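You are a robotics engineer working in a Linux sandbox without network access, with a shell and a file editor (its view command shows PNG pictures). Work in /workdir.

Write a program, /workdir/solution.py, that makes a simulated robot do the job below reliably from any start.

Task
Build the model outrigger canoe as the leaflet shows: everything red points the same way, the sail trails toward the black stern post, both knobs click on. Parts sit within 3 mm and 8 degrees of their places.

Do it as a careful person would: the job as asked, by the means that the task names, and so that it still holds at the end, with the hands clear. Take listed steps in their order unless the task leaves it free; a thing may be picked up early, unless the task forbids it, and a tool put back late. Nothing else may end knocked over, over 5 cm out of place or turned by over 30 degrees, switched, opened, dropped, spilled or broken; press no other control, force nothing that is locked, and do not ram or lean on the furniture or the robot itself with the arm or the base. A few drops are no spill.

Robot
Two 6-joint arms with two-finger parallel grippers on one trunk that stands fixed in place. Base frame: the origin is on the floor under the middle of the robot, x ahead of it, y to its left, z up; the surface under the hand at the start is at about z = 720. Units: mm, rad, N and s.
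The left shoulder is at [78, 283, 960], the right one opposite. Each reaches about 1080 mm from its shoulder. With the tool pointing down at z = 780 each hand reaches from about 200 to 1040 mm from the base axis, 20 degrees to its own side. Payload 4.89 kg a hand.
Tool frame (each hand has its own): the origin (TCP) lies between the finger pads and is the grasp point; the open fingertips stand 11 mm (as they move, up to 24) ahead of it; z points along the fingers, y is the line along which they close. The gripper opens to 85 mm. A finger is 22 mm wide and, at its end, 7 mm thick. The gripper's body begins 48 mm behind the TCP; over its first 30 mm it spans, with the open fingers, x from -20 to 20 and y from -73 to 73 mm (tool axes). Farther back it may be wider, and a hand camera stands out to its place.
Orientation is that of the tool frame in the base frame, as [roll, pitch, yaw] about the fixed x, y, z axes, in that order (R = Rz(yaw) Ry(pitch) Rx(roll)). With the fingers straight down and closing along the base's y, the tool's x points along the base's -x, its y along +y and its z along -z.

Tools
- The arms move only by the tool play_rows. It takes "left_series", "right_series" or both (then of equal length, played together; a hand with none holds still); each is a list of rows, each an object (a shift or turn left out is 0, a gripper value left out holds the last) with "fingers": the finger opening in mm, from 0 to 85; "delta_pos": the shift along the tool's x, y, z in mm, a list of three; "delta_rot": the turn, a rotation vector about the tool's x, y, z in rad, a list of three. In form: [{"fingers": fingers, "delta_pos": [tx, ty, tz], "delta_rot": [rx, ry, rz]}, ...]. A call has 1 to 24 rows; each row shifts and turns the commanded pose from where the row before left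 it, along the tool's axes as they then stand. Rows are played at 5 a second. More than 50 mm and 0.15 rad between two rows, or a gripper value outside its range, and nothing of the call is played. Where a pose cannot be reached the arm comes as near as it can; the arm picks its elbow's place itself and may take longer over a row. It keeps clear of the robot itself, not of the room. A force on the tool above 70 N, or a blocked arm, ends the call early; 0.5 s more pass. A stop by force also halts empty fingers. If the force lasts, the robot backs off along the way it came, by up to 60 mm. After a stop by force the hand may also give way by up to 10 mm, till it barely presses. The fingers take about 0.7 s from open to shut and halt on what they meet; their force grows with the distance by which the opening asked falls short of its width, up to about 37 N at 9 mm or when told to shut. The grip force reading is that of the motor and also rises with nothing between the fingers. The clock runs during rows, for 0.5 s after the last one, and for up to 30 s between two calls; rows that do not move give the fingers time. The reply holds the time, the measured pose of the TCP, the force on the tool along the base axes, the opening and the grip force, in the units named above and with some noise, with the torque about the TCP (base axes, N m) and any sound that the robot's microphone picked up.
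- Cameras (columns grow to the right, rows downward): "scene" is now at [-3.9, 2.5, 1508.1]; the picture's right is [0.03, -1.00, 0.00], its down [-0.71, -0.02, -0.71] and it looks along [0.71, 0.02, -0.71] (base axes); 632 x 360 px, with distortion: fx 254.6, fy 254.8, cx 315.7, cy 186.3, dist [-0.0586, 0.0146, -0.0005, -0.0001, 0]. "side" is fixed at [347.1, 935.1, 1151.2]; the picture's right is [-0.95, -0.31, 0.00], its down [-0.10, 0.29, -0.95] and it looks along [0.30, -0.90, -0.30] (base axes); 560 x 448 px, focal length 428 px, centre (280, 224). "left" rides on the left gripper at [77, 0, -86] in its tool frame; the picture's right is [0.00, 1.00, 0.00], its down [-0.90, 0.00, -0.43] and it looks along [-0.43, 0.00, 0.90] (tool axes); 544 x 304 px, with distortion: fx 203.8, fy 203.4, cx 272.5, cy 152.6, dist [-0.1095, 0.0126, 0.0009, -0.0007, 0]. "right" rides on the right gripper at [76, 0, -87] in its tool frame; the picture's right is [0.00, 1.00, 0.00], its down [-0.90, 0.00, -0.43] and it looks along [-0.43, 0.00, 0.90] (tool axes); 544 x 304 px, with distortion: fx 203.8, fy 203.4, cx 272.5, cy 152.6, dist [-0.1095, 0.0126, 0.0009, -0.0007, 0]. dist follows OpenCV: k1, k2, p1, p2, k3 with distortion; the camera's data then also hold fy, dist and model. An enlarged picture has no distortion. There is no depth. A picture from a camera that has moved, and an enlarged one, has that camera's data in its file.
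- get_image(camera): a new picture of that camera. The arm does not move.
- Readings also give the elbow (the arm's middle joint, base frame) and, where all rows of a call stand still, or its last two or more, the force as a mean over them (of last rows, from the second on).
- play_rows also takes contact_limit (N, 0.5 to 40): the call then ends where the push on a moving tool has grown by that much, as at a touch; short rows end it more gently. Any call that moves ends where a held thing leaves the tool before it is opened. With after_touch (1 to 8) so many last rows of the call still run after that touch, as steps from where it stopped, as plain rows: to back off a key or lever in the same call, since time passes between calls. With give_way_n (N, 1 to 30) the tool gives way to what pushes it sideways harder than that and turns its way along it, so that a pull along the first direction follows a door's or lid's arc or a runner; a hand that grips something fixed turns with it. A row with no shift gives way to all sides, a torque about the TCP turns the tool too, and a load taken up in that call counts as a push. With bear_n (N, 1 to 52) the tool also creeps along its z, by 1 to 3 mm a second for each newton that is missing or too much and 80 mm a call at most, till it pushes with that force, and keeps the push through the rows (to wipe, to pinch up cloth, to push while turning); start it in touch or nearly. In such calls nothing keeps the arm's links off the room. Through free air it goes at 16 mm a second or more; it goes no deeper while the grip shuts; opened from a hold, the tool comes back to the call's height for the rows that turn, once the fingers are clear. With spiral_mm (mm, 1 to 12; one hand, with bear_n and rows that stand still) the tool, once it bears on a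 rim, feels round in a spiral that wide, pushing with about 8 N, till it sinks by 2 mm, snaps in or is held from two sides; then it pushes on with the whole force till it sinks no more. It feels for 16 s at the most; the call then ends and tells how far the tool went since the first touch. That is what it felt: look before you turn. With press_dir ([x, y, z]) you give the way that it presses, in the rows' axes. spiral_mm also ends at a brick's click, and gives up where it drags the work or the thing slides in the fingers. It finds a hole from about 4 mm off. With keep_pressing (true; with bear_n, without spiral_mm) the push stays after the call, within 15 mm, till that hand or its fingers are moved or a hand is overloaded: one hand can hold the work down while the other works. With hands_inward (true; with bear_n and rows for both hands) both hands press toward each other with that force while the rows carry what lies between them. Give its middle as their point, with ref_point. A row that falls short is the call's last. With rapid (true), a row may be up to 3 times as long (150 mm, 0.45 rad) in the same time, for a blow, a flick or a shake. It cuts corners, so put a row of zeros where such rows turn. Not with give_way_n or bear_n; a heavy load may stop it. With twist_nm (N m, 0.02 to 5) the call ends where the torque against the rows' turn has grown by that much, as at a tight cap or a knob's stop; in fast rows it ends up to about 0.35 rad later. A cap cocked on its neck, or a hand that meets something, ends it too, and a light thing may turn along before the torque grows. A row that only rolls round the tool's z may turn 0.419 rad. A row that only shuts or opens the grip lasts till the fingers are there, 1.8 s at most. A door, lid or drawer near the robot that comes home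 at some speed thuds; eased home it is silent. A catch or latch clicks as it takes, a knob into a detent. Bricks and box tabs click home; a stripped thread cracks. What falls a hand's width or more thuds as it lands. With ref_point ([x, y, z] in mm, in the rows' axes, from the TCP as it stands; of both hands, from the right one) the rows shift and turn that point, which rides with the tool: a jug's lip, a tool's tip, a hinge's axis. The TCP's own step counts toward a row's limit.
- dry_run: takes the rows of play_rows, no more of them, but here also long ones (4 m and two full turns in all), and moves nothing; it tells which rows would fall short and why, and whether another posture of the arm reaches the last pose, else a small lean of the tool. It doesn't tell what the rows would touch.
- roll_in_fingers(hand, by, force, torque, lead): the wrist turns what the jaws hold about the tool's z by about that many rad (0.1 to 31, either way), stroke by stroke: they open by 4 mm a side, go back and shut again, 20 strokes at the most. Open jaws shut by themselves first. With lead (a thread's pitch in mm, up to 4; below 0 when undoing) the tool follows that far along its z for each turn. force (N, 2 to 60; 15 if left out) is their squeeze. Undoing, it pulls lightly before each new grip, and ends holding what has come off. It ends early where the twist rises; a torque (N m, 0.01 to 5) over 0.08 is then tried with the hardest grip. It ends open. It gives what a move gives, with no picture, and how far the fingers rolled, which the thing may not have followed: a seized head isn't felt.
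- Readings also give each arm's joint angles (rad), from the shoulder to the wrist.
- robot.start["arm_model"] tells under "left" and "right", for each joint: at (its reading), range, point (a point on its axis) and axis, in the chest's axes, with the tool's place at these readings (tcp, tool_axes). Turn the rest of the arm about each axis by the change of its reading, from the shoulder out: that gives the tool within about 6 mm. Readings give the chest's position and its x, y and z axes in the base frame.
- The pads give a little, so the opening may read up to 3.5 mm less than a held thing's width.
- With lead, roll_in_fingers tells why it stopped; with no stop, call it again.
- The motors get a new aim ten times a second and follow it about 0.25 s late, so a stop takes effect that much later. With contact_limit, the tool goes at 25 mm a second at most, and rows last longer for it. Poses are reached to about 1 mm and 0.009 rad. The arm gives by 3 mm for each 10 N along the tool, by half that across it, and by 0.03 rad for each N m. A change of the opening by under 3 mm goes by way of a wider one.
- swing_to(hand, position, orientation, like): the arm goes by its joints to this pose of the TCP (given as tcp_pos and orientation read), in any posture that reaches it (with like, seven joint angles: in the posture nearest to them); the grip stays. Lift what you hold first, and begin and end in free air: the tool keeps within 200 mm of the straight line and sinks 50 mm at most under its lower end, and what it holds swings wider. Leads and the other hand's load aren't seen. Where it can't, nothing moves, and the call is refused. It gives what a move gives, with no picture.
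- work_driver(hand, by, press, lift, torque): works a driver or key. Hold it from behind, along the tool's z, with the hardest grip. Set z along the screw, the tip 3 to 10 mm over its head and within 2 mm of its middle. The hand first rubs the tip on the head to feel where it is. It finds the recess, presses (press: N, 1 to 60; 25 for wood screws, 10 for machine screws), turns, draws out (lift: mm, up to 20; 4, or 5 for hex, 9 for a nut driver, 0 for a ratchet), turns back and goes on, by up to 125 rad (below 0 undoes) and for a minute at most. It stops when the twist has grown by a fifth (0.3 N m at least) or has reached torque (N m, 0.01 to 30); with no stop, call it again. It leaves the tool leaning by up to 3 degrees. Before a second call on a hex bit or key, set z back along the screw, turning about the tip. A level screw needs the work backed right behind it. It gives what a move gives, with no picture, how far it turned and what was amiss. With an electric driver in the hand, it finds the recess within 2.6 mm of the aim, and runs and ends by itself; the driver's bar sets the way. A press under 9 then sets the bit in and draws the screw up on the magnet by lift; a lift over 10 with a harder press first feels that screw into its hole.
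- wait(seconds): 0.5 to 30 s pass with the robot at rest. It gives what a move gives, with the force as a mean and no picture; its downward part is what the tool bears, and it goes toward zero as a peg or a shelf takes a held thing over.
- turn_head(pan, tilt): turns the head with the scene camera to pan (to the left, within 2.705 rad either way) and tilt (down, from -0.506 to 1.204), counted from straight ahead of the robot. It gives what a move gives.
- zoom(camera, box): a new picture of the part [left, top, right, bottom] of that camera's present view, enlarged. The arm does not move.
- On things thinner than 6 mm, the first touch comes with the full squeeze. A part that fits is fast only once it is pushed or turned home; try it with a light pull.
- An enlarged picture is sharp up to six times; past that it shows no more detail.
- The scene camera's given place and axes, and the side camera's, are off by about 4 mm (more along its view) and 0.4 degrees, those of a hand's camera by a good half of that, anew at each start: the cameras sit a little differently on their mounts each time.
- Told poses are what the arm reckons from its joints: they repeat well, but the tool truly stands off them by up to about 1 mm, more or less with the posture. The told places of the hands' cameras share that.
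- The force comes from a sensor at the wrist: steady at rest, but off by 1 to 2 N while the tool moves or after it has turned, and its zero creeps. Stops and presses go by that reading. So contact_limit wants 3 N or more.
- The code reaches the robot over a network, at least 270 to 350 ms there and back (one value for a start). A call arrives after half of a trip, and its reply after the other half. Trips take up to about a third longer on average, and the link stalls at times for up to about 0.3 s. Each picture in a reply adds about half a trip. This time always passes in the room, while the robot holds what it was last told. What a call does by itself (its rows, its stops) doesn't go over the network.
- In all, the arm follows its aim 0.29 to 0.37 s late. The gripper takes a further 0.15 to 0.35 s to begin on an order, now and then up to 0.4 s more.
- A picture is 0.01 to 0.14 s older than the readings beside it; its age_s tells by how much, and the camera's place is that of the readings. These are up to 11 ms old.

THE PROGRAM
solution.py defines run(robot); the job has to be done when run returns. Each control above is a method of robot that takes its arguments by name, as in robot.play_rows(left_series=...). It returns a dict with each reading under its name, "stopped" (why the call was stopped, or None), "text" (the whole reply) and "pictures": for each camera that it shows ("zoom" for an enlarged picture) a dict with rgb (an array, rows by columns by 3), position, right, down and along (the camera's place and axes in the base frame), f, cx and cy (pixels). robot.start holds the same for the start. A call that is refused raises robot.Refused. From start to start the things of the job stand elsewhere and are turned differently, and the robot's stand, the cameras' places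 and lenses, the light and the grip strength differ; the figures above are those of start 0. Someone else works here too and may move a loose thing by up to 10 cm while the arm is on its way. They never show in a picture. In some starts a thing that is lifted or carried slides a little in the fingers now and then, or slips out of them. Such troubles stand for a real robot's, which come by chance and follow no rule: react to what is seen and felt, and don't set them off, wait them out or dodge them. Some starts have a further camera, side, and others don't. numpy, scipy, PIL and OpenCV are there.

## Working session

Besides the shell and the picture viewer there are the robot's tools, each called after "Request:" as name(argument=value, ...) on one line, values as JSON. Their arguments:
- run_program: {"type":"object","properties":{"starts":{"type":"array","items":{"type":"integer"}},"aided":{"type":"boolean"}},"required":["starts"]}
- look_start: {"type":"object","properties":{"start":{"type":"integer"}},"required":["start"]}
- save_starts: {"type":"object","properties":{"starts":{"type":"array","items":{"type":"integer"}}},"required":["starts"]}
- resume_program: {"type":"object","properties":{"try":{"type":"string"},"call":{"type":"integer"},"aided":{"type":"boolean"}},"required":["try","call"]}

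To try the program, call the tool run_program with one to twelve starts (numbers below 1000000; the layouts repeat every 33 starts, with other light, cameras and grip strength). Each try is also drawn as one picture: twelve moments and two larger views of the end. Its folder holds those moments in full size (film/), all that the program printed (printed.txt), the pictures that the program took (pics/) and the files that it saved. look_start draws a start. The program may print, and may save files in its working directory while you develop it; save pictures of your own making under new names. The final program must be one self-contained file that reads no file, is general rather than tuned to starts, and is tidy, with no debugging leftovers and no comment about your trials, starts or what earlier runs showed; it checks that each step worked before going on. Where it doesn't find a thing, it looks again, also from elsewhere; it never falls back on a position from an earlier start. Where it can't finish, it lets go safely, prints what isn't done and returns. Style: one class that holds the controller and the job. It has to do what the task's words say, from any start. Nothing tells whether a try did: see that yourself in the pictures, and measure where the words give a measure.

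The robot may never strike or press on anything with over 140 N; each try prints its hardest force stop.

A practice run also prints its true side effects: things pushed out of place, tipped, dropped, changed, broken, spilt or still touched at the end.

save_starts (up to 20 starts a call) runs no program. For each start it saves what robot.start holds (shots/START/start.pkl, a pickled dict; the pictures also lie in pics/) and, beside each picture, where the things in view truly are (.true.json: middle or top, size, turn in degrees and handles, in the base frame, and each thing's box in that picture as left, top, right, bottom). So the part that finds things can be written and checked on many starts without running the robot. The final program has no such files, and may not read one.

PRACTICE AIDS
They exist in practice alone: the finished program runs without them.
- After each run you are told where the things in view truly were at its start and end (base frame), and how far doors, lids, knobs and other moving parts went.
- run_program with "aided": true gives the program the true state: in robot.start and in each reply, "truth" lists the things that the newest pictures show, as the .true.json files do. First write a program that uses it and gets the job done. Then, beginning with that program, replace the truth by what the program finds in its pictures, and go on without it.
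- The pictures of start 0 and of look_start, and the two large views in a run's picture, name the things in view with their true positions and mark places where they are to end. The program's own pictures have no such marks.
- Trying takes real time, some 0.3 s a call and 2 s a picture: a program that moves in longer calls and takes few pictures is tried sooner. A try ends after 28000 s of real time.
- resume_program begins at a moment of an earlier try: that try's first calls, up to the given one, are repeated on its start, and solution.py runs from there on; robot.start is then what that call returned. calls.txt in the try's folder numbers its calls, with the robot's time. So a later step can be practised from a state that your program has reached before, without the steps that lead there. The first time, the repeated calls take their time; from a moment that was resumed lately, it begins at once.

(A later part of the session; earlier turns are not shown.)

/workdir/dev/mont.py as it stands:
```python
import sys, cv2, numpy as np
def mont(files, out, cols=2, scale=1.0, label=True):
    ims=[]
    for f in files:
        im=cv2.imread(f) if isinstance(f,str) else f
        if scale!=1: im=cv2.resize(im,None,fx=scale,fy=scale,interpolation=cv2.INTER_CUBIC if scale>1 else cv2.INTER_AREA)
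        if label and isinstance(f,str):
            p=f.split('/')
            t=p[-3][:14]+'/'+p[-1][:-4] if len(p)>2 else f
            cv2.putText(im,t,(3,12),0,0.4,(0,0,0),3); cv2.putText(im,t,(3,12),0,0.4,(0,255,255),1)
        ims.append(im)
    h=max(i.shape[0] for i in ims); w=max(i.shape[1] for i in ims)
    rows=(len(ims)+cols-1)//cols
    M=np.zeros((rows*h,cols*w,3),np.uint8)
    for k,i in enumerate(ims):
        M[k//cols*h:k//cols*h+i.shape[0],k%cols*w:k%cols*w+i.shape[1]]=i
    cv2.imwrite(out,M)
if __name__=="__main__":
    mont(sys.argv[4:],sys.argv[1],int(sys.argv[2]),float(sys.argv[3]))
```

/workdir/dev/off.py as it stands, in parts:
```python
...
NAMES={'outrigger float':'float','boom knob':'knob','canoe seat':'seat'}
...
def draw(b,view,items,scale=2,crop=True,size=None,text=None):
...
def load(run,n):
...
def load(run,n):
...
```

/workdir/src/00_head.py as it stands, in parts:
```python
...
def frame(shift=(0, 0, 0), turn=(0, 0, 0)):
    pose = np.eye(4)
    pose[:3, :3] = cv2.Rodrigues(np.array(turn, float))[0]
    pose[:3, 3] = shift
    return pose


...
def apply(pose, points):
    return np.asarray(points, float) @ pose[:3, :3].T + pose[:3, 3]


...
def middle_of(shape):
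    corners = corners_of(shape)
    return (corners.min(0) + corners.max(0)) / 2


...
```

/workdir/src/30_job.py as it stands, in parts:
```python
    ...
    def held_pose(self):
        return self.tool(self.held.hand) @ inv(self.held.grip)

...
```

```bash
cd /workdir; sed -n '/STEP 0/,$p' runs/011_start6/log.txt | cut -c1-190 | sed 's/, /,/g; s/ c=[0-9]*//' | head -190
```

```text
[32 t=76] STEP 0 float
[40 t=101] PICK float right cost 0.8 None w 25 tilt 1 at [ 707.8 -314.6  731.6] b 0.93 err [-0.2  0.4  0.6]
[43 t=108]   grasped right w 25.0 miss [-0.01,0.03,-0.42] [-0.0,-0.1,0.1]° F [0.5,0.4,0.5]
[47 t=117]   in hand (tool axes) [0.16,0.07,0.37] [0.0,0.8,0.0]° sup 0.90 n 184 w 25.0 err [ 0.4 -0.2 -0. ]
[47 t=117]   hull shift [-0.4,-0.22,0.01] [-0.0,0.0,-0.1]° sup 0.72 n 250 off home [0.56,0.44,17.73] [0.3,0.9,0.1]°
[48 t=119]       off [0.36,0.64,11.73] [0.0,0.1,0.1]° F [-0.3,0.1,0.0] w 25.0
[49 t=122]      14 STOP off [0.26,0.25,-0.47] [0.0,0.0,0.2]° F [-0.5,0.1,0.1] w 25.0
[50 t=122]   in hand (tool axes) [0.29,-0.0,-0.61] [0.0,0.8,-0.0]° sup 0.90 n 184 w 25.0 err [ 0.1 -0.1  0.5]
[50 t=122]   hull shift [-0.6,-0.26,-0.15] [-0.0,-0.0,-0.1]° sup 0.67 n 212 off home [0.58,0.27,0.43] [0.0,0.8,0.2]°
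[51 t=124]       off [0.68,0.27,0.63] [0.0,0.9,0.1]° F [-0.7,-0.5,-0.2] w 32.4
[53 t=127]   VERIFY [-0.81,0.27,1.24] [0.1,1.0,-0.0]° b 0.83 seen 0.96 goal-truth [ 0.  -0.4  0.4]
[53 t=127] STEP 1 strut
[56 t=135] PICK strut right cost 3.0 None w 15 tilt 0 at [463.1 270.3 742.9] b 0.62 err [ 0.1 -0.7 -0.1]
[59 t=142]   grasped right w 14.8 miss [0.06,0.12,-0.47] [-0.1,-0.1,-0.1]° F [0.1,-0.3,0.1]
[63 t=149]   in hand (tool axes) [-2.49,0.15,3.29] [-0.1,1.8,-0.0]° sup 0.55 n 196 w 14.8 err [-0.  -3.1 -3.1]
[63 t=149]   hull shift [-0.01,0.05,-0.73] [0.0,0.0,0.1]° sup 0.68 n 381 off home [2.29,-0.02,19.37] [-0.0,1.8,-0.0]°
[64 t=151]       off [-0.41,0.38,15.97] [-0.0,0.1,-0.0]° F [0.8,0.2,0.5] w 14.8
[65 t=154]      14 STOP off [-0.51,0.78,8.17] [-0.0,0.1,-0.0]° F [-0.1,0.2,0.1] w 14.8
[66 t=156]      6  off [-0.31,0.68,18.47] [-0.0,0.1,-0.0]° F [0.5,0.5,-0.8] w 14.8
[67 t=156]   in hand (tool axes) [-1.46,-0.04,1.2] [0.3,0.6,-0.0]° sup 0.54 n 196 w 14.8 err [-0.4 -4.5 -5.1]
[67 t=156]   hull shift [0.39,0.28,-0.96] [0.0,0.0,0.1]° sup 0.70 n 369 off home [0.99,0.5,17.61] [-0.3,0.7,-0.0]°
[68 t=158]       off [-0.21,0.49,16.91] [0.0,-0.1,-0.0]° F [-0.1,0.2,-0.6] w 14.8
[69 t=161]      14 STOP off [-0.41,0.4,7.31] [0.0,-0.1,-0.0]° F [-0.1,0.6,1.5] w 14.8
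[70 t=163]      6  off [-0.41,0.29,17.51] [-0.0,-0.1,-0.0]° F [-0.3,0.3,-0.5] w 14.8
[71 t=163]   in hand (tool axes) [-0.32,0.02,0.23] [0.0,0.2,-0.0]° sup 0.50 n 201 w 14.8 err [-0.5 -4.7 -5.3]
[71 t=163]   hull shift [0.16,0.22,-0.81] [0.0,0.0,0.1]° sup 0.73 n 365 off home [0.21,0.38,17.15] [-0.1,0.1,-0.0]°
[72 t=165]       off [-1.69,0.68,16.15] [-0.1,0.1,-0.0]° F [0.0,0.0,-0.7] w 14.8
[73 t=168]      14 STOP off [-2.09,0.48,6.45] [-0.0,0.1,-0.0]° F [-0.7,-0.2,1.5] w 14.8
[74 t=169]      6  off [-2.09,0.48,17.65] [-0.1,0.1,-0.0]° F [-0.2,1.1,-0.4] w 14.8
[75 t=169]   in hand (tool axes) [-0.19,-0.01,0.07] [-0.1,-0.1,-0.0]° sup 0.51 n 201 w 14.8 err [-0.4 -4.6 -5.9]
[75 t=169]   hull shift [0.11,0.3,-0.52] [0.0,-0.0,0.1]° sup 0.74 n 352 off home [-1.87,0.36,17.29] [0.0,0.0,-0.0]°
[76 t=171]       off [0.23,0.36,16.19] [0.0,0.0,-0.0]° F [0.3,0.5,-0.1] w 14.8
[77 t=174]      14 STOP off [0.13,0.36,5.79] [0.1,0.0,-0.0]° F [0.0,-0.2,0.2] w 14.8
[78 t=176]      6  off [0.13,0.56,17.59] [0.0,0.0,-0.0]° F [0.1,0.1,-0.7] w 14.8
[79 t=176]   in hand (tool axes) [-0.47,-0.01,0.04] [0.0,-0.2,-0.0]° sup 0.50 n 200 w 14.8 err [-0.2 -5.1 -6.6]
[79 t=176]   hull shift [-0.09,0.39,-0.42] [0.0,0.0,0.1]° sup 0.74 n 366 off home [0.72,0.46,17.45] [-0.0,-0.2,-0.0]°
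[80 t=178]       off [-1.28,1.46,16.15] [0.0,-0.2,-0.0]° F [0.4,0.4,-0.4] w 14.8
[81 t=182]      14 STOP off [-1.28,1.47,5.35] [0.0,-0.2,-0.0]° F [-0.3,-0.0,1.0] w 14.8
[82 t=184]      6  off [-1.28,1.56,17.95] [-0.0,-0.2,-0.0]° F [-0.3,0.7,-0.5] w 14.8
[83 t=184]   in hand (tool axes) [0.01,-0.02,-0.11] [-0.1,-0.2,-0.0]° sup 0.53 n 203 w 14.8 err [-0.1 -6.1 -6. ]
[83 t=184]   hull shift [0.05,0.31,-0.4] [0.0,-0.0,0.1]° sup 0.74 n 347 off home [-1.49,1.6,18.02] [0.0,-0.4,-0.0]°
[84 t=186]       off [-1.59,-1.4,15.82] [0.0,-0.4,-0.0]° F [-0.1,0.5,0.3] w 14.8
[85 t=189]      14 STOP off [-1.69,-1.0,5.42] [-0.0,0.1,-0.0]° F [-0.0,0.3,1.5] w 14.8
[86 t=191]      6  off [-1.79,-1.31,17.72] [-0.0,0.1,-0.0]° F [0.0,-0.1,-0.8] w 14.8
[87 t=191]   in hand (tool axes) [0.61,0.1,-0.94] [0.5,-0.7,-0.0]° sup 0.51 n 197 w 14.8 err [ 0.1 -5.  -5.4]
[87 t=191]   hull shift [-0.29,0.42,-0.36] [0.0,-0.0,0.1]° sup 0.78 n 351 off home [-2.32,-1.13,18.53] [-0.6,-0.6,-0.0]°
[88 t=193]       off [-4.22,-0.24,15.94] [-0.0,-0.0,-0.1]° F [0.3,-0.4,-0.5] w 14.8
[89 t=196]      14 STOP off [-4.32,0.27,6.24] [-0.0,-0.0,-0.1]° F [-0.4,0.3,1.4] w 14.8
[90 t=198]      6  off [-4.12,-0.04,16.84] [-0.0,-0.0,-0.1]° F [-0.2,0.1,-1.1] w 14.8
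[91 t=198]   in hand (tool axes) [0.2,-0.0,-0.3] [-0.1,-0.2,-0.0]° sup 0.52 n 193 w 14.8 err [ 0.3 -4.8 -5.9]
[91 t=198]   hull shift [0.83,0.42,-0.54] [0.0,0.0,0.0]° sup 0.79 n 329 off home [-5.5,-0.09,17.31] [0.1,-0.2,0.0]°
[92 t=200]       off [1.7,0.02,15.41] [0.1,-0.2,0.0]° F [0.1,0.1,-0.1] w 14.8
[93 t=204]      14  off [2.1,0.23,-5.09] [0.2,-0.1,0.1]° F [1.1,-1.6,7.0] w 14.8
[94 t=204]   in hand (tool axes) [0.78,0.02,-0.4] [-0.1,0.3,-0.0]° sup 0.57 n 138 w 14.8 err [ 0.7 -3.6 -4.9]
[94 t=204]   hull shift [-0.11,0.67,-0.44] [0.0,-0.0,0.1]° sup 0.76 n 334 off home [2.36,-0.03,-4.79] [0.3,0.2,0.0]°
[95 t=207]       off [2.36,0.07,-4.69] [0.2,0.1,-0.1]° F [0.4,-0.7,-0.2] w 22.2
[97 t=209]   VERIFY [-0.89,0.5,0.61] [0.1,-0.8,0.9]° b 0.53 seen 1.00 goal-truth [-1.1 -0.4  0.4]
[97 t=209] STEP 2 strut
[101 t=221] PICK strut left cost 2.6 None w 15 tilt 9 at [809.6 446.  742.8] b 0.59 err [-0.4  0.  -0.2]
[104 t=229]   grasped left w 14.4 miss [-0.32,0.17,0.21] [0.4,0.2,-0.1]° F [-0.1,-0.3,-0.1]
[108 t=238]   in hand (tool axes) [-0.98,0.02,0.4] [-0.2,-1.3,-0.0]° sup 0.56 n 192 w 14.4 err [ 0.5  1.  -0.7]
[108 t=238]   hull shift [-0.38,0.19,-0.39] [-0.0,-0.0,0.1]° sup 0.62 n 351 off home [-0.54,0.12,22.6] [-0.2,1.4,0.1]°
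[109 t=240]       off [0.36,0.13,16.4] [0.3,0.0,0.1]° F [0.2,0.3,0.6] w 14.4
[110 t=242]      14 STOP off [0.06,0.73,10.6] [0.4,-0.3,0.0]° F [0.5,-0.2,1.1] w 14.4
[111 t=244]      6  off [0.26,0.53,17.8] [0.4,-0.2,0.0]° F [-0.2,-0.4,-0.3] w 14.4
[112 t=244]   in hand (tool axes) [0.16,-0.01,-0.24] [-0.2,-0.6,-0.0]° sup 0.56 n 205 w 14.4 err [ 0.1 -0.4 -0.9]
[112 t=244]   hull shift [-0.28,0.22,-0.07] [0.0,-0.0,0.1]° sup 0.65 n 336 off home [0.47,0.55,17.86] [0.2,0.5,0.0]°
[113 t=246]       off [0.06,0.76,15.76] [0.2,-0.0,0.0]° F [-0.0,0.1,-0.1] w 14.4
[114 t=249]      14 STOP off [-0.14,0.96,10.76] [0.2,-0.2,0.0]° F [0.8,-0.4,2.0] w 14.4
[115 t=250]      6  off [0.07,0.05,17.26] [0.2,-0.0,0.0]° F [-0.3,0.1,-0.8] w 14.4
[116 t=250]   in hand (tool axes) [0.16,0.04,-0.28] [-0.2,-0.3,-0.0]° sup 0.56 n 204 w 14.4 err [ 0.5 -0.3 -1.1]
[116 t=250]   hull shift [-0.26,0.36,-0.45] [-0.0,-0.0,0.1]° sup 0.63 n 335 off home [0.25,-0.07,18.01] [0.0,0.3,-0.0]°
[117 t=252]       off [2.25,0.34,15.71] [0.0,0.3,-0.0]° F [-0.5,-0.1,-0.1] w 14.4
[118 t=255]      14 STOP off [1.85,0.64,11.31] [-0.0,-0.1,-0.1]° F [0.7,-0.6,1.4] w 14.4
[119 t=256]      6  off [1.75,0.93,17.61] [-0.0,-0.1,-0.1]° F [-0.3,0.1,-0.7] w 14.4
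[120 t=256]   in hand (tool axes) [-0.02,-0.03,0.03] [0.0,0.2,-0.0]° sup 0.59 n 205 w 14.4 err [-0.5  0.1 -0.5]
[120 t=256]   hull shift [0.42,0.27,0.62] [0.0,-0.0,0.1]° sup 0.63 n 309 off home [0.98,1.05,16.46] [-0.0,-0.4,-0.1]°
[121 t=258]       off [-1.62,0.24,15.76] [-0.0,-0.4,-0.1]° F [-0.1,0.4,-0.6] w 14.4
[122 t=262]      14 STOP off [-1.92,0.45,-1.14] [0.1,0.0,-0.1]° F [0.7,-1.3,2.5] w 14.4
[123 t=262]   in hand (tool axes) [-1.44,-0.03,1.7] [0.0,2.5,0.0]° sup 0.48 n 153 w 14.4 err [ 0.   1.2 -2.1]
[123 t=262]   hull shift [-0.14,0.3,-0.02] [-0.0,-0.0,0.1]° sup 0.63 n 324 off home [-3.24,0.47,-2.86] [0.2,-2.4,-0.2]°
[124 t=265]       off [-3.44,0.47,-4.06] [0.2,-2.4,-0.2]° F [-0.1,0.1,0.0] w 22.2
[126 t=267]   VERIFY [-0.62,0.67,-0.96] [0.0,-0.1,1.3]° b 0.62 seen 1.00 goal-truth [-0.8 -0.4  0.4]
[126 t=267] STEP 3 boom
[129 t=274] PICK boom left cost 1.4 None w 14 tilt 0 at [598.6 -78.  724.9] b 0.92 err [-0.4  0.  -0.1]
[132 t=281]   grasped left w 14.0 miss [0.18,0.33,-0.49] [0.2,-0.2,-0.0]° F [0.3,0.1,-0.1]
[136 t=290]   in hand (tool axes) [0.12,0.04,-0.62] [0.0,0.4,0.0]° sup 0.83 n 239 w 14.0 err [-0.1 -0.   0.5]
[136 t=290]   hull shift [-0.05,0.46,-0.06] [-0.0,0.0,0.1]° sup 0.76 n 435 off home [-0.39,-0.15,31.26] [-0.4,0.1,-0.2]°
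[137 t=292]       off [-0.5,0.75,24.36] [0.1,-0.4,-0.2]° F [0.0,-0.1,0.1] w 14.0
[138 t=297]      14 STOP off [-0.09,0.07,0.16] [0.0,-0.3,-0.2]° F [0.3,-0.4,1.2] w 14.0
[139 t=297]   in hand (tool axes) [-0.1,-0.01,-0.01] [-0.0,0.7,-0.1]° sup 0.83 n 232 w 14.0 err [ 0.3 -0.5  0.4]
[139 t=297]   hull shift [-0.02,0.62,-0.28] [-0.0,0.0,0.0]° sup 0.73 n 282 off home [-0.11,0.23,0.39] [-0.6,-0.3,-0.0]°
[140 t=299]       off [-0.21,0.23,0.49] [-0.6,-0.4,-0.0]° F [-0.2,-0.0,-0.2] w 21.8
[142 t=302]   VERIFY [-0.16,0.33,-0.14] [-0.6,-0.0,0.0]° b 0.90 seen 0.97 goal-truth [-0.3 -0.5  0.3]
[142 t=302] STEP 4 boom
[147 t=317] PICK boom right cost 1.5 None w 14 tilt 1 at [ 706.4 -237.1  724.8] b 0.89 err [-0.6 -0.1 -0.2]
[150 t=323]   grasped right w 14.0 miss [-0.46,-0.21,0.17] [-0.0,0.0,0.0]° F [0.0,-0.3,0.2]
[154 t=331]   in hand (tool axes) [0.25,0.09,-0.61] [0.0,0.2,0.1]° sup 0.83 n 233 w 14.0 err [-0.2 -0.3  0.1]
[154 t=331]   hull shift [-0.2,0.57,-0.63] [-0.0,-0.0,-0.0]° sup 0.76 n 345 off home [-0.0,-1.17,32.37] [-0.2,0.1,0.0]°
[155 t=333]       off [-0.2,-0.37,25.67] [-0.0,0.1,0.0]° F [-0.4,0.3,0.2] w 14.0
[156 t=338]      14 STOP off [-0.5,-0.16,0.67] [-0.2,0.2,0.0]° F [0.1,-0.4,1.0] w 14.0
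[157 t=338]   in hand (tool axes) [0.15,0.01,-0.27] [0.0,0.6,-0.2]° sup 0.82 n 231 w 14.0 err [-0.3  0.3  0.6]
[157 t=338]   hull shift [-0.74,0.44,-0.35] [0.0,0.0,-0.0]° sup 0.73 n 373 off home [0.03,0.03,0.65] [-0.7,0.2,0.2]°
[158 t=341]       off [0.03,0.03,0.65] [-0.7,0.1,0.2]° F [0.6,0.0,-0.1] w 21.8
[160 t=343]   VERIFY [-0.62,0.44,0.67] [-0.8,0.0,0.1]° b 0.47 seen 0.98 goal-truth [-0.5 -0.5  0.3]
[160 t=343] STEP 5 knob
[163 t=350] PICK knob right cost 1.5 None w 19 tilt 10 at [ 763.9 -395.1  730.3] b 0.91 err [-0.1  0.9  2.3]
[166 t=357]   grasped right w 18.7 miss [0.05,0.1,-0.34] [0.1,0.1,0.0]° F [0.7,-0.3,-0.3]
[170 t=365]   in hand (tool axes) [0.75,0.03,-0.84] [0.1,0.1,-0.0]° sup 0.71 n 184 w 18.7 err [-1.3  0.2  3.4]
[170 t=365]   hull shift [-0.13,0.89,0.1] [-0.0,0.0,0.1]° sup 0.73 n 594 off home [0.26,-1.32,21.53] [-0.2,-0.2,-0.1]°
[171 t=367]       off [0.35,0.59,14.83] [-0.2,-0.2,-0.1]° F [-0.1,-0.1,0.3] w 18.7
[172 t=371]      14 STOP off [-0.04,0.29,2.53] [0.0,-0.0,-0.1]° F [0.2,-0.6,1.5] w 18.7
  [173] heard snap
  [173] SOUND ['heard: snap']
[173 t=375]      20  off [-0.24,-0.3,-8.07] [0.2,0.0,-0.2]° F [2.1,-2.3,15.3] w 18.3
[174 t=376]      30  off [-0.34,-0.3,-8.07] [0.3,0.0,-0.2]° F [2.1,-2.1,15.0] w 18.3
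[175 t=377]      40  off [-0.34,-0.3,-8.17] [0.3,0.0,-0.2]° F [2.3,-2.3,15.4] w 18.3
[176 t=380]      3  off [-0.34,-0.5,-8.17] [0.1,-0.2,-0.1]° F [1.4,-1.4,8.2] w 18.3
[177 t=380]   in hand (tool axes) [0.0,0.0,0.0] [-0.0,-0.0,0.0]° sup 0.44 n 135 w 18.3 err [-0.4 -0.2 -8.3]
[177 t=380]   hull shift [-0.22,0.35,-0.14] [-0.0,0.0,0.1]° sup 0.64 n 353 off home [-0.25,0.04,-7.93] [0.1,-0.2,-0.1]°
[178 t=383]       off [-0.25,0.04,-8.03] [0.0,-0.2,-0.2]° F [0.0,-0.2,-0.0] w 27.3
[180 t=385]   VERIFY [-0.16,-1.95,4.03] [3.0,-1.0,0.0]° b 0.28 seen 1.00 goal-truth [-0.8 -0.6 -0.2]
[180 t=385] STEP 6 knob
[183 t=393] PICK knob right cost 1.1 None w 19 tilt 0 at [ 633.9 -401.1  730.2] b 0.95 err [-0.1  0.9  2.2]
[186 t=400]   grasped right w 18.7 miss [0.07,-0.87,-0.13] [0.2,-0.1,-0.1]° F [0.6,0.1,0.2]
[190 t=408]   in hand (tool axes) [0.9,-0.01,-0.93] [0.1,-1.6,0.0]° sup 0.65 n 162 w 18.7 err [-2.1 -0.4  2.6]
[190 t=408]   hull shift [-0.74,0.36,-0.36] [0.0,-0.0,-0.0]° sup 0.71 n 368 off home [0.52,-2.88,22.18] [1.8,-0.2,0.0]°
[191 t=410]       off [0.71,-0.77,15.38] [0.0,-0.2,0.0]° F [-0.1,0.3,0.6] w 18.7
  [192] heard snap
  [192] SOUND ['heard: snap']
[192 t=414]      14 STOP off [0.31,-0.96,0.98] [0.2,-0.2,0.0]° F [-0.3,0.2,-0.8] w 18.3
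[193 t=417]      20  off [0.41,-0.06,-8.22] [0.6,-0.1,-0.1]° F [1.6,0.4,16.6] w 18.3
[194 t=418]      30  off [0.41,-0.16,-8.42] [0.6,-0.1,-0.1]° F [1.3,-0.4,16.7] w 18.3
[195 t=420]      40  off [0.41,-0.16,-8.42] [0.6,-0.1,-0.1]° F [2.1,0.1,16.4] w 18.3
[196 t=422]      3  off [0.41,-0.06,-8.42] [0.4,-0.2,-0.1]° F [1.4,-0.9,9.9] w 18.3
[197 t=422]   in hand (tool axes) [-1.17,0.04,-8.64] [-0.2,-1.4,-0.0]° sup 0.54 n 126 w 18.3 err [ 1.5 -0.3 -0.4]
[197 t=422]   hull shift [-0.52,0.48,-0.05] [-0.0,-0.0,-0.1]° sup 0.64 n 300 off home [0.2,0.89,-0.12] [1.8,-0.0,-0.0]°
[198 t=425]       off [0.2,0.89,-0.12] [1.8,0.0,0.1]° F [0.0,0.0,0.0] w 27.3
[200 t=428]   VERIFY [-0.21,-0.98,2.94] [-0.8,0.5,0.4]° b 0.78 seen 1.00 goal-truth [-0.  -0.6 -0.2]
[200 t=428] STEP 7 seat
[203 t=434] PICK seat right cost 1.7 None w 62 tilt 1 at [867.9 -83.3 724.1] b 0.68 err [-0.1 -0.3  0.1]
[206 t=441]   grasped right w 62.0 miss [-0.99,-1.33,1.75] [0.0,0.1,-0.1]° F [-1.5,-0.2,3.0]
[210 t=449]   in hand (tool axes) [-1.16,0.06,0.42] [-0.1,0.4,-0.1]° sup 0.86 n 335 w 62.0 err [ 0.3  0.8 -0.7]
[210 t=449]   hull shift [-0.25,0.31,-0.28] [-0.0,-0.0,0.1]° sup 0.73 n 316 off home [-1.25,-1.17,20.85] [-0.0,-0.5,0.1]°
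[211 t=451]       off [-0.25,-0.27,14.95] [-0.1,-0.0,0.1]° F [0.1,-0.3,-0.0] w 62.0
[212 t=455]      14  off [-0.75,0.14,-1.15] [0.2,-0.0,0.1]° F [-0.2,-2.8,12.4] w 62.0
[213 t=455]   in hand (tool axes) [0.19,-0.01,-0.2] [-0.1,0.5,-0.0]° sup 0.85 n 227 w 62.0 err [-0.4  0.2 -0.4]
[213 t=455]   hull shift [-0.18,0.48,-0.1] [-0.0,-0.0,0.0]° sup 0.71 n 322 off home [-0.77,0.01,-1.11] [0.0,-0.5,0.1]°
[214 t=457]       off [-0.77,0.01,-1.01] [0.0,-0.5,0.1]° F [0.1,0.2,0.2] w 70.6
[216 t=460]   VERIFY [-0.64,0.51,-1.06] [0.0,-3.1,0.3]° b 0.42 seen 0.99 goal-truth [-0.9 -0.6  0.8]
[216 t=460] STEP 8 prow board
[220 t=474] PICK prow board left cost 15.0 hand_over w 76.0 tilt 1 at [691.6 421.1 726.2] b 0.71 err [-0.4  0.1  0.2]
[223 t=481]   grasped left w 76.0 miss [0.27,0.57,-0.49] [-0.0,0.1,-0.0]° F [-0.2,0.3,0.3]
[228 t=495]   in hand (tool axes) [0.22,0.01,0.41] [-0.6,0.2,-0.1]° sup 0.78 n 205 w 76.0 err [ 0.3  0.1 -0.1]
[231 t=502]   grasped right w 12.1 miss [0.1,0.09,-0.37] [0.1,-0.2,0.1]° F [-0.9,0.4,0.4]
[237 t=517]   in hand (tool axes) [-0.1,0.18,-0.51] [-0.2,0.4,0.1]° sup 0.63 n 190 w 12.1 err [-0.1 -0.  -0.1]
[237 t=517]   hull shift [-0.67,0.57,-0.64] [-0.0,0.0,-0.2]° sup 0.78 n 501 off home [1.18,-0.51,22.79] [0.1,0.2,-0.1]°
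[238 t=519]       off [0.18,-0.11,15.89] [0.1,0.2,-0.1]° F [0.8,-0.2,0.1] w 12.1
[239 t=523]      14 STOP off [0.28,0.1,0.49] [0.1,0.3,-0.1]° F [-0.4,-0.3,1.4] w 12.1
[240 t=523]   in hand (tool axes) [0.41,-0.07,-0.54] [0.0,0.2,-0.1]° sup 0.64 n 193 w 12.1 err [0.4 0.3 0.1]
[240 t=523]   hull shift [-0.49,0.56,-0.62] [-0.0,0.0,-0.1]° sup 0.74 n 544 off home [-0.24,0.08,0.94] [0.1,0.5,-0.1]°
[241 t=525]       off [-0.24,0.08,0.94] [0.1,0.4,-0.1]° F [-0.1,0.3,0.5] w 19.9
[243 t=527]   VERIFY [-0.78,0.62,-0.13] [0.2,-0.1,-0.2]° b 0.75 seen 1.00 goal-truth [-0.2 -0.6  0.8]
[243 t=527] STEP 9 stern post
[247 t=538] PICK stern post left cost 2.9 None w 22 tilt 19 at [799.4 317.7 778.6] b 0.48 err [-1.6 -1.3 -0.4]
[250 t=545]   grasped left w 21.8 miss [-0.84,-0.02,0.69] [0.1,0.1,0.2]° F [-0.2,-0.0,0.3]
[254 t=552]   in hand (tool axes) [-3.28,-0.39,3.08] [0.3,-0.4,0.1]° sup 0.64 n 213 w 21.8 err [ 2.   0.  -1.9]
[254 t=552]   hull shift [0.34,0.77,-0.34] [-0.0,0.0,0.1]° sup 0.72 n 468 off home [-0.32,3.32,21.0] [0.4,-0.3,-0.0]°
[255 t=554]       off [-0.21,0.22,15.9] [-0.1,0.1,-0.1]° F [-0.5,0.2,0.2] w 21.8
[256 t=558]      14  off [-0.31,0.33,-2.6] [0.3,-0.1,-0.0]° F [-1.0,-0.8,9.1] w 21.8
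[257 t=558]   in hand (tool axes) [-0.05,-0.58,0.07] [0.4,0.7,-0.4]° sup 0.68 n 185 w 21.8 err [ 2.3 -0.9 -2.8]
[257 t=558]   hull shift [0.3,0.39,-0.27] [-0.0,0.0,0.1]° sup 0.66 n 457 off home [-0.58,1.9,-2.91] [-0.4,-0.6,0.2]°
[258 t=561]       off [-0.58,2.1,-2.81] [-0.5,-0.6,0.2]° F [0.3,-0.7,-0.3] w 30.0
[260 t=563]   VERIFY [0.53,2.63,-4.54] [-1.4,-0.6,1.4]° b 0.68 seen 0.95 goal-truth [0.4 0.4 0.3]
[260 t=563] STEP 10 mast
[263 t=568] PICK mast left cost 1.0 None w 10 tilt 10 at [690.  333.5 778.5] b 0.89 err [-1.  -0.5  1.5]
[266 t=575]   grasped left w 9.8 miss [0.31,-0.2,0.09] [0.1,0.2,0.2]° F [-0.2,0.2,0.2]
[270 t=583]   in hand (tool axes) [-0.5,0.09,-0.44] [-0.1,-0.6,0.0]° sup 0.73 n 272 w 9.8 err [-1.7  0.6  2. ]
[270 t=583]   hull shift [-0.52,0.65,-0.17] [0.0,0.0,0.1]° sup 0.77 n 512 off home [0.15,-1.21,42.31] [0.9,-0.2,0.2]°
[271 t=585]       off [-0.65,0.19,34.91] [0.2,-0.1,0.2]° F [0.5,-0.2,0.1] w 9.8
[272 t=590]      14 STOP off [0.25,0.51,8.31] [0.4,-0.3,0.2]° F [0.1,0.4,1.3] w 9.8
[273 t=593]      6  off [0.05,0.19,36.21] [-0.2,0.3,0.2]° F [0.1,-0.1,-0.5] w 9.8
[274 t=593]   in hand (tool axes) [1.57,-0.12,-0.31] [0.1,0.9,-0.0]° sup 0.78 n 269 w 9.8 err [-1.   0.3  0.9]
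[274 t=593]   hull shift [-0.55,0.34,-0.76] [0.0,0.0,0.1]° sup 0.79 n 525 off home [0.05,0.54,36.87] [-1.1,0.4,0.2]°
[275 t=595]       off [0.05,0.54,33.97] [0.0,-0.1,0.2]° F [0.1,-0.1,-0.6] w 9.8
[276 t=600]      14 STOP off [0.25,1.15,8.87] [0.3,-0.3,0.2]° F [0.2,-0.0,1.7] w 9.8
[277 t=603]      6  off [0.35,0.94,36.97] [0.2,-0.3,0.2]° F [-0.1,0.7,-0.9] w 9.8
[278 t=603]   in hand (tool axes) [2.61,0.31,-0.73] [-0.2,1.7,0.0]° sup 0.72 n 269 w 9.8 err [-1.5 -0.2  2.2]
[278 t=603]   hull shift [-0.29,0.55,-0.32] [0.0,-0.0,0.1]° sup 0.78 n 514 off home [0.25,1.07,36.81] [-1.4,0.4,0.2]°
[279 t=605]       off [-1.15,-1.03,35.21] [0.2,-0.0,0.2]° F [-0.1,0.3,-0.5] w 9.8
```

View /workdir/runs/011_start6/film.png

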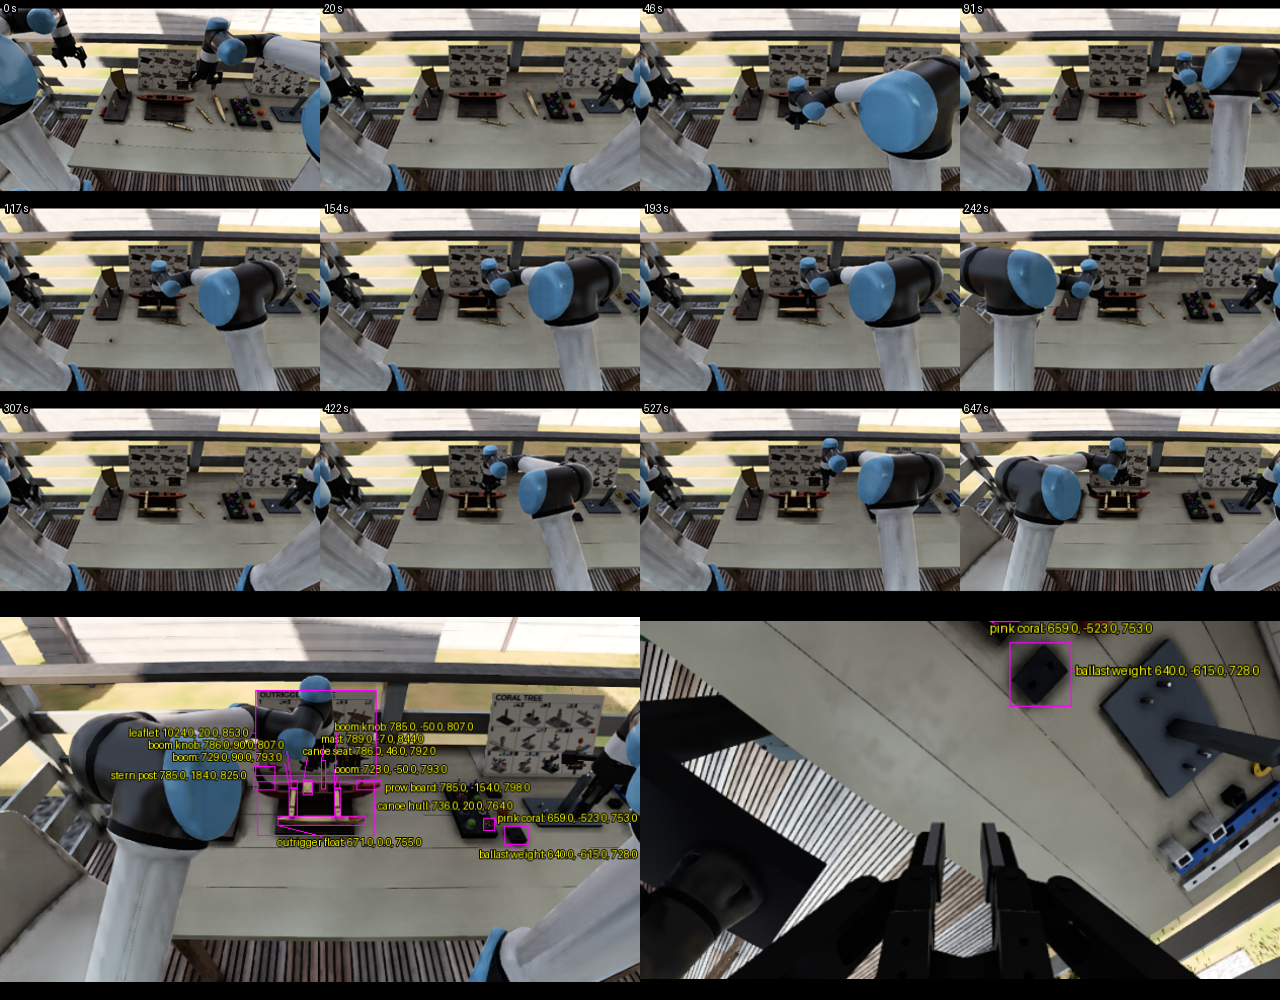

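```bash
cd /workdir && sed -n '/STEP 0/,$p' runs/011_start1/log.txt | grep -E "STEP|PICK|in hand|STOP|14  off|VERIFY|snap" | cut -c1-150 | sed 's/, /,/g; s/ c=[0-9]*//; s/(tool axes) //' | head -100; head -24 runs/011_start1/log.txt | cut -c1-150; grep -o "c=[0-9]*" runs/011_start1/log.txt | tail -1
```

```text
[49 t=173] STEP 0 float
[52 t=189] PICK float right cost 1.0 None w 25 tilt 10 at [ 931.1 -310.5  731.4] b 0.80 err [ 0.1 -0.5  0.4]
[59 t=209]   in hand [0.19,0.09,0.2] [0.0,0.4,0.1]° sup 0.95 n 230 w 24.4 err [-0.3 -1.1 -0.2]
[61 t=215]      14 STOP off [-0.3,-0.03,-0.4] [0.0,-0.3,-0.1]° F [0.0,0.2,1.2] w 24.4
[62 t=215]   in hand [0.08,-0.03,-0.31] [-0.0,0.4,0.0]° sup 0.96 n 230 w 24.4 err [ 0.  -0.7  0.2]
[65 t=220]   VERIFY [0.61,-0.13,0.83] [0.0,-0.3,-0.3]° b 0.93 seen 0.84 goal-truth [0.1 0.1 0.3]
[65 t=220] STEP 1 strut
[68 t=230] PICK strut right cost 2.9 None w 15 tilt 0 at [612.2 -46.4 742.3] b 0.70 err [ 1.2 -0.4 -0.7]
[75 t=245]   in hand [0.0,0.0,0.0] [-0.0,0.0,-0.0]° sup 0.38 n 169 w 14.4 err [ 0.4  0.3 -0.4]
[77 t=251]      14 STOP off [0.47,0.08,-0.15] [-0.1,-0.2,0.2]° F [-0.3,0.2,1.0] w 14.4
[78 t=251]   in hand [0.0,0.0,0.0] [0.0,-0.0,-0.0]° sup 0.27 n 143 w 14.4 err [ 0.5  0.3 -0.9]
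[81 t=256]   VERIFY [0.95,-0.78,0.58] [0.5,-0.0,0.1]° b 0.50 seen 1.00 goal-truth [0.1 1.1 0.2]
[81 t=256] STEP 2 strut
[85 t=271] PICK strut left cost 2.8 None w 15 tilt 9 at [884.5 123.4 741.1] b 0.67 err [ 0.5  0.4 -1.9]
[92 t=286]   in hand [0.35,0.01,-1.2] [-0.4,-2.9,-0.1]° sup 0.52 n 213 w 14.8 err [ 0.3  1.  -1.1]
[94 t=291]      14 STOP off [0.4,0.55,9.69] [-0.1,-0.4,0.1]° F [0.1,-0.0,0.9] w 14.8
[96 t=292]   in hand [0.18,0.0,-0.35] [-0.0,-0.2,0.0]° sup 0.54 n 213 w 14.8 err [ 0.2  0.2 -0.5]
[98 t=297]      14 STOP off [0.12,0.79,9.9] [0.1,-0.5,-0.0]° F [0.3,-0.1,1.6] w 14.8
[100 t=299]   in hand [0.18,-0.01,-0.24] [0.1,-0.4,0.0]° sup 0.51 n 213 w 14.8 err [0.1 0.1 0.2]
[102 t=304]      14 STOP off [1.56,0.03,10.33] [-0.2,-0.3,-0.2]° F [0.4,0.1,2.0] w 14.8
[104 t=305]   in hand [0.01,-0.01,0.04] [-0.0,-0.8,0.0]° sup 0.54 n 216 w 14.8 err [ 0.5 -0.1 -0.2]
[106 t=311]      14 STOP off [-1.28,0.24,-1.45] [-0.2,-0.1,-0.2]° F [-0.3,-0.1,1.3] w 14.8
[107 t=311]   in hand [0.0,0.0,0.0] [0.0,-0.0,-0.0]° sup 0.43 n 220 w 14.8 err [-0.1  0.9  0.1]
[110 t=316]   VERIFY [-0.17,0.9,-0.9] [0.0,1.4,-0.2]° b 0.55 seen 1.00 goal-truth [-1.   0.1  0.3]
[110 t=316] STEP 3 boom
[112 t=322] PICK boom left cost 1.4 None w 14 tilt 0 at [ 625.4 -164.6  725. ] b 0.86 err [ 0.4  0.4 -0. ]
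[119 t=338]   in hand [0.15,0.21,-1.35] [0.0,0.3,-0.0]° sup 0.73 n 224 w 14.0 err [-0.2  0.9  1.5]
[121 t=345]      14 STOP off [0.39,0.1,0.77] [-0.0,0.1,0.1]° F [-0.3,-0.5,1.6] w 14.0
[122 t=345]   in hand [0.07,-0.08,-0.34] [-0.0,0.7,-0.0]° sup 0.76 n 234 w 14.0 err [-0.1  1.   1.6]
[125 t=350]   VERIFY [0.09,0.37,1.55] [-1.2,0.1,0.0]° b 0.82 seen 0.98 goal-truth [-0.5  1.1  0.2]
[125 t=350] STEP 4 boom
[128 t=358] PICK boom right cost 1.4 None w 14 tilt 0 at [ 638.7 -285.6  724.7] b 0.90 err [-0.3  0.4 -0.3]
[135 t=374]   in hand [0.13,0.12,-0.73] [0.0,0.5,0.2]° sup 0.77 n 225 w 14.0 err [-0.3  0.1  0.5]
[137 t=379]      14 STOP off [-0.04,1.57,16.6] [0.6,-0.3,0.0]° F [-0.0,-0.1,0.7] w 14.0
[139 t=381]   in hand [-0.15,0.03,-0.39] [0.0,-3.2,0.0]° sup 0.77 n 215 w 14.0 err [-0.1  0.   0.1]
[141 t=388]      14 STOP off [-0.04,1.11,0.25] [-0.2,-0.2,-0.1]° F [-0.8,-0.8,1.6] w 14.0
[142 t=388]   in hand [-0.02,0.01,-0.15] [0.0,0.6,-0.1]° sup 0.86 n 207 w 14.0 err [-0.5  0.3  0.6]
[145 t=393]   VERIFY [0.98,0.57,0.9] [-1.3,0.0,-0.2]° b 0.85 seen 0.98 goal-truth [-1.4  1.1  0.2]
[145 t=393] STEP 5 knob
[148 t=400] PICK knob right cost 1.7 None w 19 tilt 10 at [ 814.8 -206.   730.7] b 0.90 err [-1.2 -0.   2.7]
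[155 t=414]   in hand [0.84,0.03,-1.04] [0.1,-1.1,-0.0]° sup 0.70 n 191 w 18.8 err [-2.7  0.1  2.4]
[157 t=419]      14 STOP off [-0.13,1.44,13.15] [0.2,0.1,-0.1]° F [0.0,0.4,1.2] w 18.8
[159 t=421]   in hand [0.19,-0.11,-0.27] [0.2,0.2,-0.0]° sup 0.65 n 208 w 18.8 err [-2.3  0.   2.2]
[161 t=426]      14 STOP off [-0.22,-1.08,3.78] [-0.2,-0.1,-0.1]° F [-0.1,-2.7,2.4] w 18.8
  [162] heard snap
  [162] SOUND ['heard: snap']
[162 t=430]      20 STOP off [-0.32,0.62,-3.82] [0.1,0.0,-0.1]° F [-0.5,0.6,-0.6] w 18.3
[166 t=437]   in hand [0.91,-0.0,-7.61] [0.0,-3.0,-0.0]° sup 0.79 n 149 w 18.3 err [-2.5 -0.6  2.7]
[169 t=443]   VERIFY [0.79,-1.16,3.87] [2.4,0.5,0.1]° b 0.49 seen 1.00 goal-truth [-1.   0.2 -0.3]
[169 t=443] STEP 6 knob
[172 t=449] PICK knob right cost 1.5 None w 19 tilt 10 at [868.8 -22.6 730.4] b 0.82 err [-1.2 -0.6  2.4]
[179 t=463]   in hand [0.65,0.0,-0.87] [0.2,-0.7,-0.1]° sup 0.65 n 205 w 18.8 err [-2.1 -0.3  2.5]
[181 t=468]      14 STOP off [-0.45,1.17,11.38] [0.2,-0.1,-0.0]° F [-0.5,-0.3,-0.4] w 18.3
[183 t=470]   in hand [0.4,-0.11,-0.35] [0.0,-0.1,-0.0]° sup 0.74 n 158 w 18.3 err [-1.5  0.2  2.1]
[185 t=475]      14 STOP off [-0.19,-0.93,3.73] [-0.1,-0.2,-0.1]° F [1.2,-3.4,2.5] w 18.3
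  [186] heard snap
  [186] SOUND ['heard: snap']
[186 t=478]      20 STOP off [-0.29,-0.02,0.13] [0.0,-0.2,-0.1]° F [1.0,-2.8,-0.0] w 18.8
[190 t=486]   in hand [0.94,0.09,-7.56] [0.0,-2.3,0.0]° sup 0.82 n 145 w 18.3 err [-2.7 -0.2  2.5]
[193 t=492]   VERIFY [0.13,0.32,3.59] [2.2,-0.4,0.0]° b 0.45 seen 1.00 goal-truth [-2.9  0.2 -0.3]
[193 t=492] STEP 7 seat
[206 t=521] PICK seat right cost 2.8 None w 62 tilt 1 at [ 750.2 -176.1  723.9] b 0.77 err [ 0.2 -0.1 -0.1]
[213 t=536]   in hand [-1.08,0.0,0.43] [0.1,-0.0,0.2]° sup 0.84 n 328 w 62.0 err [ 0.5  0.7 -0.7]
[215 t=542]      14  off [-0.43,0.5,-1.35] [-0.2,-0.1,-0.1]° F [0.3,-1.2,11.3] w 62.0
[216 t=542]   in hand [0.3,0.03,-0.11] [0.2,-0.6,-0.1]° sup 0.87 n 234 w 62.0 err [ 0.4  0.1 -1.6]
[219 t=548]   VERIFY [-0.56,1.01,-3.43] [-0.2,0.7,-0.4]° b 0.43 seen 0.96 goal-truth [-0.   0.8  0.7]
[219 t=548] STEP 8 prow board
[223 t=560] PICK prow board left cost 13.6 hand_over w 15.5 tilt 2 at [534.2 316.3 725.9] b 0.76 err [ 0.2  0.3 -0.1]
[231 t=580]   in hand [0.2,0.35,-0.68] [-0.1,0.3,-0.4]° sup 0.60 n 505 w 16.8 err [ 0.3  0.6 -0. ]
[240 t=602]   in hand [-0.48,0.1,0.83] [-0.0,-0.4,-0.3]° sup 0.74 n 376 w 76.0 err [ 0.6  0.  -0.6]
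[242 t=608]      14  off [-0.44,0.75,-1.66] [0.1,0.1,0.1]° F [1.8,-2.2,12.4] w 76.0
[243 t=608]   in hand [0.31,-0.19,-0.34] [0.6,-0.2,-0.3]° sup 0.76 n 320 w 76.0 err [ 0.8  0.4 -0.5]
[246 t=613]   VERIFY [0.96,0.04,-1.84] [-0.5,-0.9,-0.1]° b 0.71 seen 0.97 goal-truth [0.8 0.8 0.7]
[246 t=613] STEP 9 stern post
[250 t=625] PICK stern post left cost 2.7 None w 22 tilt 11 at [816.8 354.5 778.9] b 0.62 err [ 0.8  0.5 -0.1]
[257 t=638]   in hand [-1.74,0.06,4.75] [0.1,1.4,0.3]° sup 0.69 n 225 w 22.0 err [ 4.1  0.5 -5.2]
[259 t=644]      14 STOP off [-0.82,0.95,7.05] [0.1,0.0,0.0]° F [0.2,-0.3,1.4] w 22.0
[261 t=646]   in hand [0.97,-0.39,0.43] [0.3,1.4,0.2]° sup 0.70 n 222 w 22.0 err [ 4.6  0.7 -6.2]
[263 t=651]      14 STOP off [-0.89,0.57,6.34] [0.1,-0.2,0.0]° F [-0.3,-0.5,1.6] w 22.0
[265 t=653]   in hand [0.35,-0.35,0.14] [0.2,0.6,0.0]° sup 0.68 n 225 w 22.0 err [ 5.6  0.4 -6. ]
[267 t=658]      14 STOP off [-0.59,-1.16,5.67] [0.2,-0.1,0.1]° F [0.5,0.1,2.1] w 22.0
[269 t=660]   in hand [0.93,-0.47,-0.58] [0.3,0.8,-0.1]° sup 0.68 n 233 w 22.0 err [ 5.   0.6 -5.7]
[271 t=666]      14 STOP off [-0.47,2.72,5.79] [0.1,-0.1,-0.1]° F [0.2,0.4,1.3] w 22.0
[273 t=668]   in hand [0.95,-0.3,-0.46] [0.2,0.8,-0.0]° sup 0.67 n 226 w 22.0 err [ 5.8  0.7 -6.2]
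[275 t=673]      14 STOP off [-2.29,0.4,6.12] [0.2,-0.6,-0.0]° F [-0.2,0.3,1.7] w 22.0
[277 t=675]   in hand [0.37,-0.08,-0.26] [0.1,0.3,-0.0]° sup 0.64 n 224 w 22.0 err [ 5.3  0.5 -6.1]
[279 t=680]      14 STOP off [0.83,0.84,6.21] [0.1,-0.3,-0.0]° F [0.8,0.4,1.9] w 22.0
[281 t=682]   in hand [0.66,-0.22,-0.44] [0.1,0.6,-0.1]° sup 0.67 n 217 w 22.0 err [ 5.6  0.3 -5.5]
[283 t=687]      14 STOP off [-1.8,-2.33,6.55] [0.3,-0.2,-0.0]° F [-0.2,-0.1,0.7] w 22.0
[285 t=689]   in hand [0.31,-0.02,-0.18] [0.0,0.2,-0.1]° sup 0.67 n 223 w 22.0 err [ 5.7  0.9 -5.3]
[287 t=695]      14  off [-1.17,2.95,-5.41] [0.5,-0.5,0.1]° F [2.4,2.1,4.8] w 22.0
[288 t=695]   in hand [-0.03,0.09,0.19] [-0.1,0.2,-0.2]° sup 0.64 n 186 w 22.0 err [ 6.   0.1 -5.2]
[291 t=701]   VERIFY [0.41,2.83,-4.65] [-1.3,-0.5,1.4]° b 0.64 seen 0.95 goal-truth [-0.3  0.8  0.2]
[291 t=701] STEP 10 mast
[294 t=706] PICK mast left cost 1.0 None w 10 tilt 9 at [702.9 352.1 778.3] b 0.92 err [-2.1  0.1  1.3]
[301 t=722]   in hand [-2.28,0.02,-1.08] [-0.0,-1.0,-0.0]° sup 0.69 n 272 w 9.9 err [-1.1  0.7  2.5]
[303 t=729]      14 STOP off [-0.84,-0.26,8.68] [0.2,-0.3,-0.1]° F [0.4,0.5,1.0] w 9.9
[305 t=732]   in hand [0.89,0.26,-0.14] [-0.1,0.4,0.0]° sup 0.67 n 280 w 9.9 err [-1.8  0.7  2.2]
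[307 t=739]      14 STOP off [-0.75,-0.25,8.71] [0.0,-0.0,-0.1]° F [0.4,0.9,1.9] w 9.9
[309 t=742]   in hand [0.29,-0.01,-0.1] [0.0,0.2,-0.0]° sup 0.64 n 281 w 9.9 err [-1.   1.4  2.7]
[49] t=173 cpu=68 prepared missing ['seat']
    hull [785.   70.2 720.2] [ -0.    0.  -89.9] err [0.1 0.1 0.7]
    block [763.7 361.5 720.2] [ -0.  -0. -81.] err [-1.3  0.5  0.2]
    rack [ 739.6 -445.3  720. ] [  0.1   0.2 -90.1] err None
    leaflet [930.4  78.4 720.4] [  0.    0.2 -88.2] err None
    mast [703.1 352.1 777.9] up [-0. -0.  1.] b 0.92 err [-1.9  0.1  0.9]
    stern post [813.9 354.6 779. ] up [-0.  0.  1.] b 0.62 err [-2.1  0.6  0. ]
    sail [871.2 382.4 856.4] up [ 0. -0.  1.] b 0.81 err [-1.8  0.4  1.4]
    strut [885.5 122.1 742.2] up [ 0. -0.  1.] b 0.67 err [274.5 168.1  -0.8]
    knob [ 815.1 -203.6  728.8] up [ 0. -0.  1.] b 0.90 err [-0.9  2.4  0.8]
    float [ 929.1 -305.2  731.1] up [0. 0. 1.] b 0.76 err [-1.9  4.8  0.1]
    prow board [533.2 315.1 726.4] up [-0.  1.  0.] b 0.74 err [-0.8 -0.9  0.4]
    strut [610.6 -45.9 742.7] up [0. 0. 1.] b 0.70 err [-0.4  0.1 -0.3]
    boom [ 638.6 -285.3  724.5] up [ 0. -0.  1.] b 0.70 err [-0.4  0.7 -0.5]
    boom [ 624.2 -164.9  724.9] up [0. 0. 1.] b 0.83 err [-0.8  0.1 -0.1]
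    knob [869.3 -22.5 729. ] up [ 0. -0.  1.] b 0.81 err [-0.7 -0.5  1. ]
table 720.2733453712345
[49 t=173 c=68] STEP 0 float
[52 t=189 c=72] PICK float right cost 1.0 None w 25 tilt 10 at [ 931.1 -310.5  731.4] b 0.80 err [ 0.1 -0.5  0.4]
[55 t=200 c=72]   grasped right w 24.4 miss [-0.46, 0.63, 0.16] [0.1, -0.1, 0.2]° F [-0.5, -0.6, 0.8]
[59 t=209 c=73]   in hand (tool axes) [0.19, 0.09, 0.2] [0.0, 0.4, 0.1]° sup 0.95 n 230 w 24.4 err [-0.3 -1.1 -0.2]
[59 t=209 c=73]   hull shift [0.91, -0.0, 0.03] [0.0, 0.0, -0.1]° sup 0.67 n 230 off home [-0.91, -0.34, 17.4] [-0.1, -0.6, -0.2]°
[60 t=211 c=73]       off [0.09, -0.64, 12.1] [-0.1, -0.1, -0.2]° F [-0.5, -0.1, -0.1] w 24.4
[61 t=215 c=73]      14 STOP off [-0.3, -0.03, -0.4] [0.0, -0.3, -0.1]° F [0.0, 0.2, 1.2] w 24.4
c=110
```

```bash
cd /workdir && cat > /tmp/a.py <<'E'
exec(open('/workdir/dev/off.py').read())
def at_truth(kind,pose,d):
    c=apply(pose,middle_of(kind.shape))
    e=min([np.array(t['centre'])-c for t in d['truth'] if NAMES.get(t['name'],t['name'])==kind.name],key=norm)
    return frame(e)@pose
ims=[]
for run,n in (('011_start6',63),('011_start6',108),('011_start6',170),('011_start6',190),('011_start6',254),('011_start6',270)):
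    b,v,d=load(run,n); P=at_truth(b.held.kind,b.held_pose(),d)
    ims.append(draw(b,v,[(b.held.kind.shape,P)],size=(520,480),text=str(n)))
mont(ims,'/tmp/m.png',3)
E
python3 /tmp/a.py
```

```text
(no output)
```

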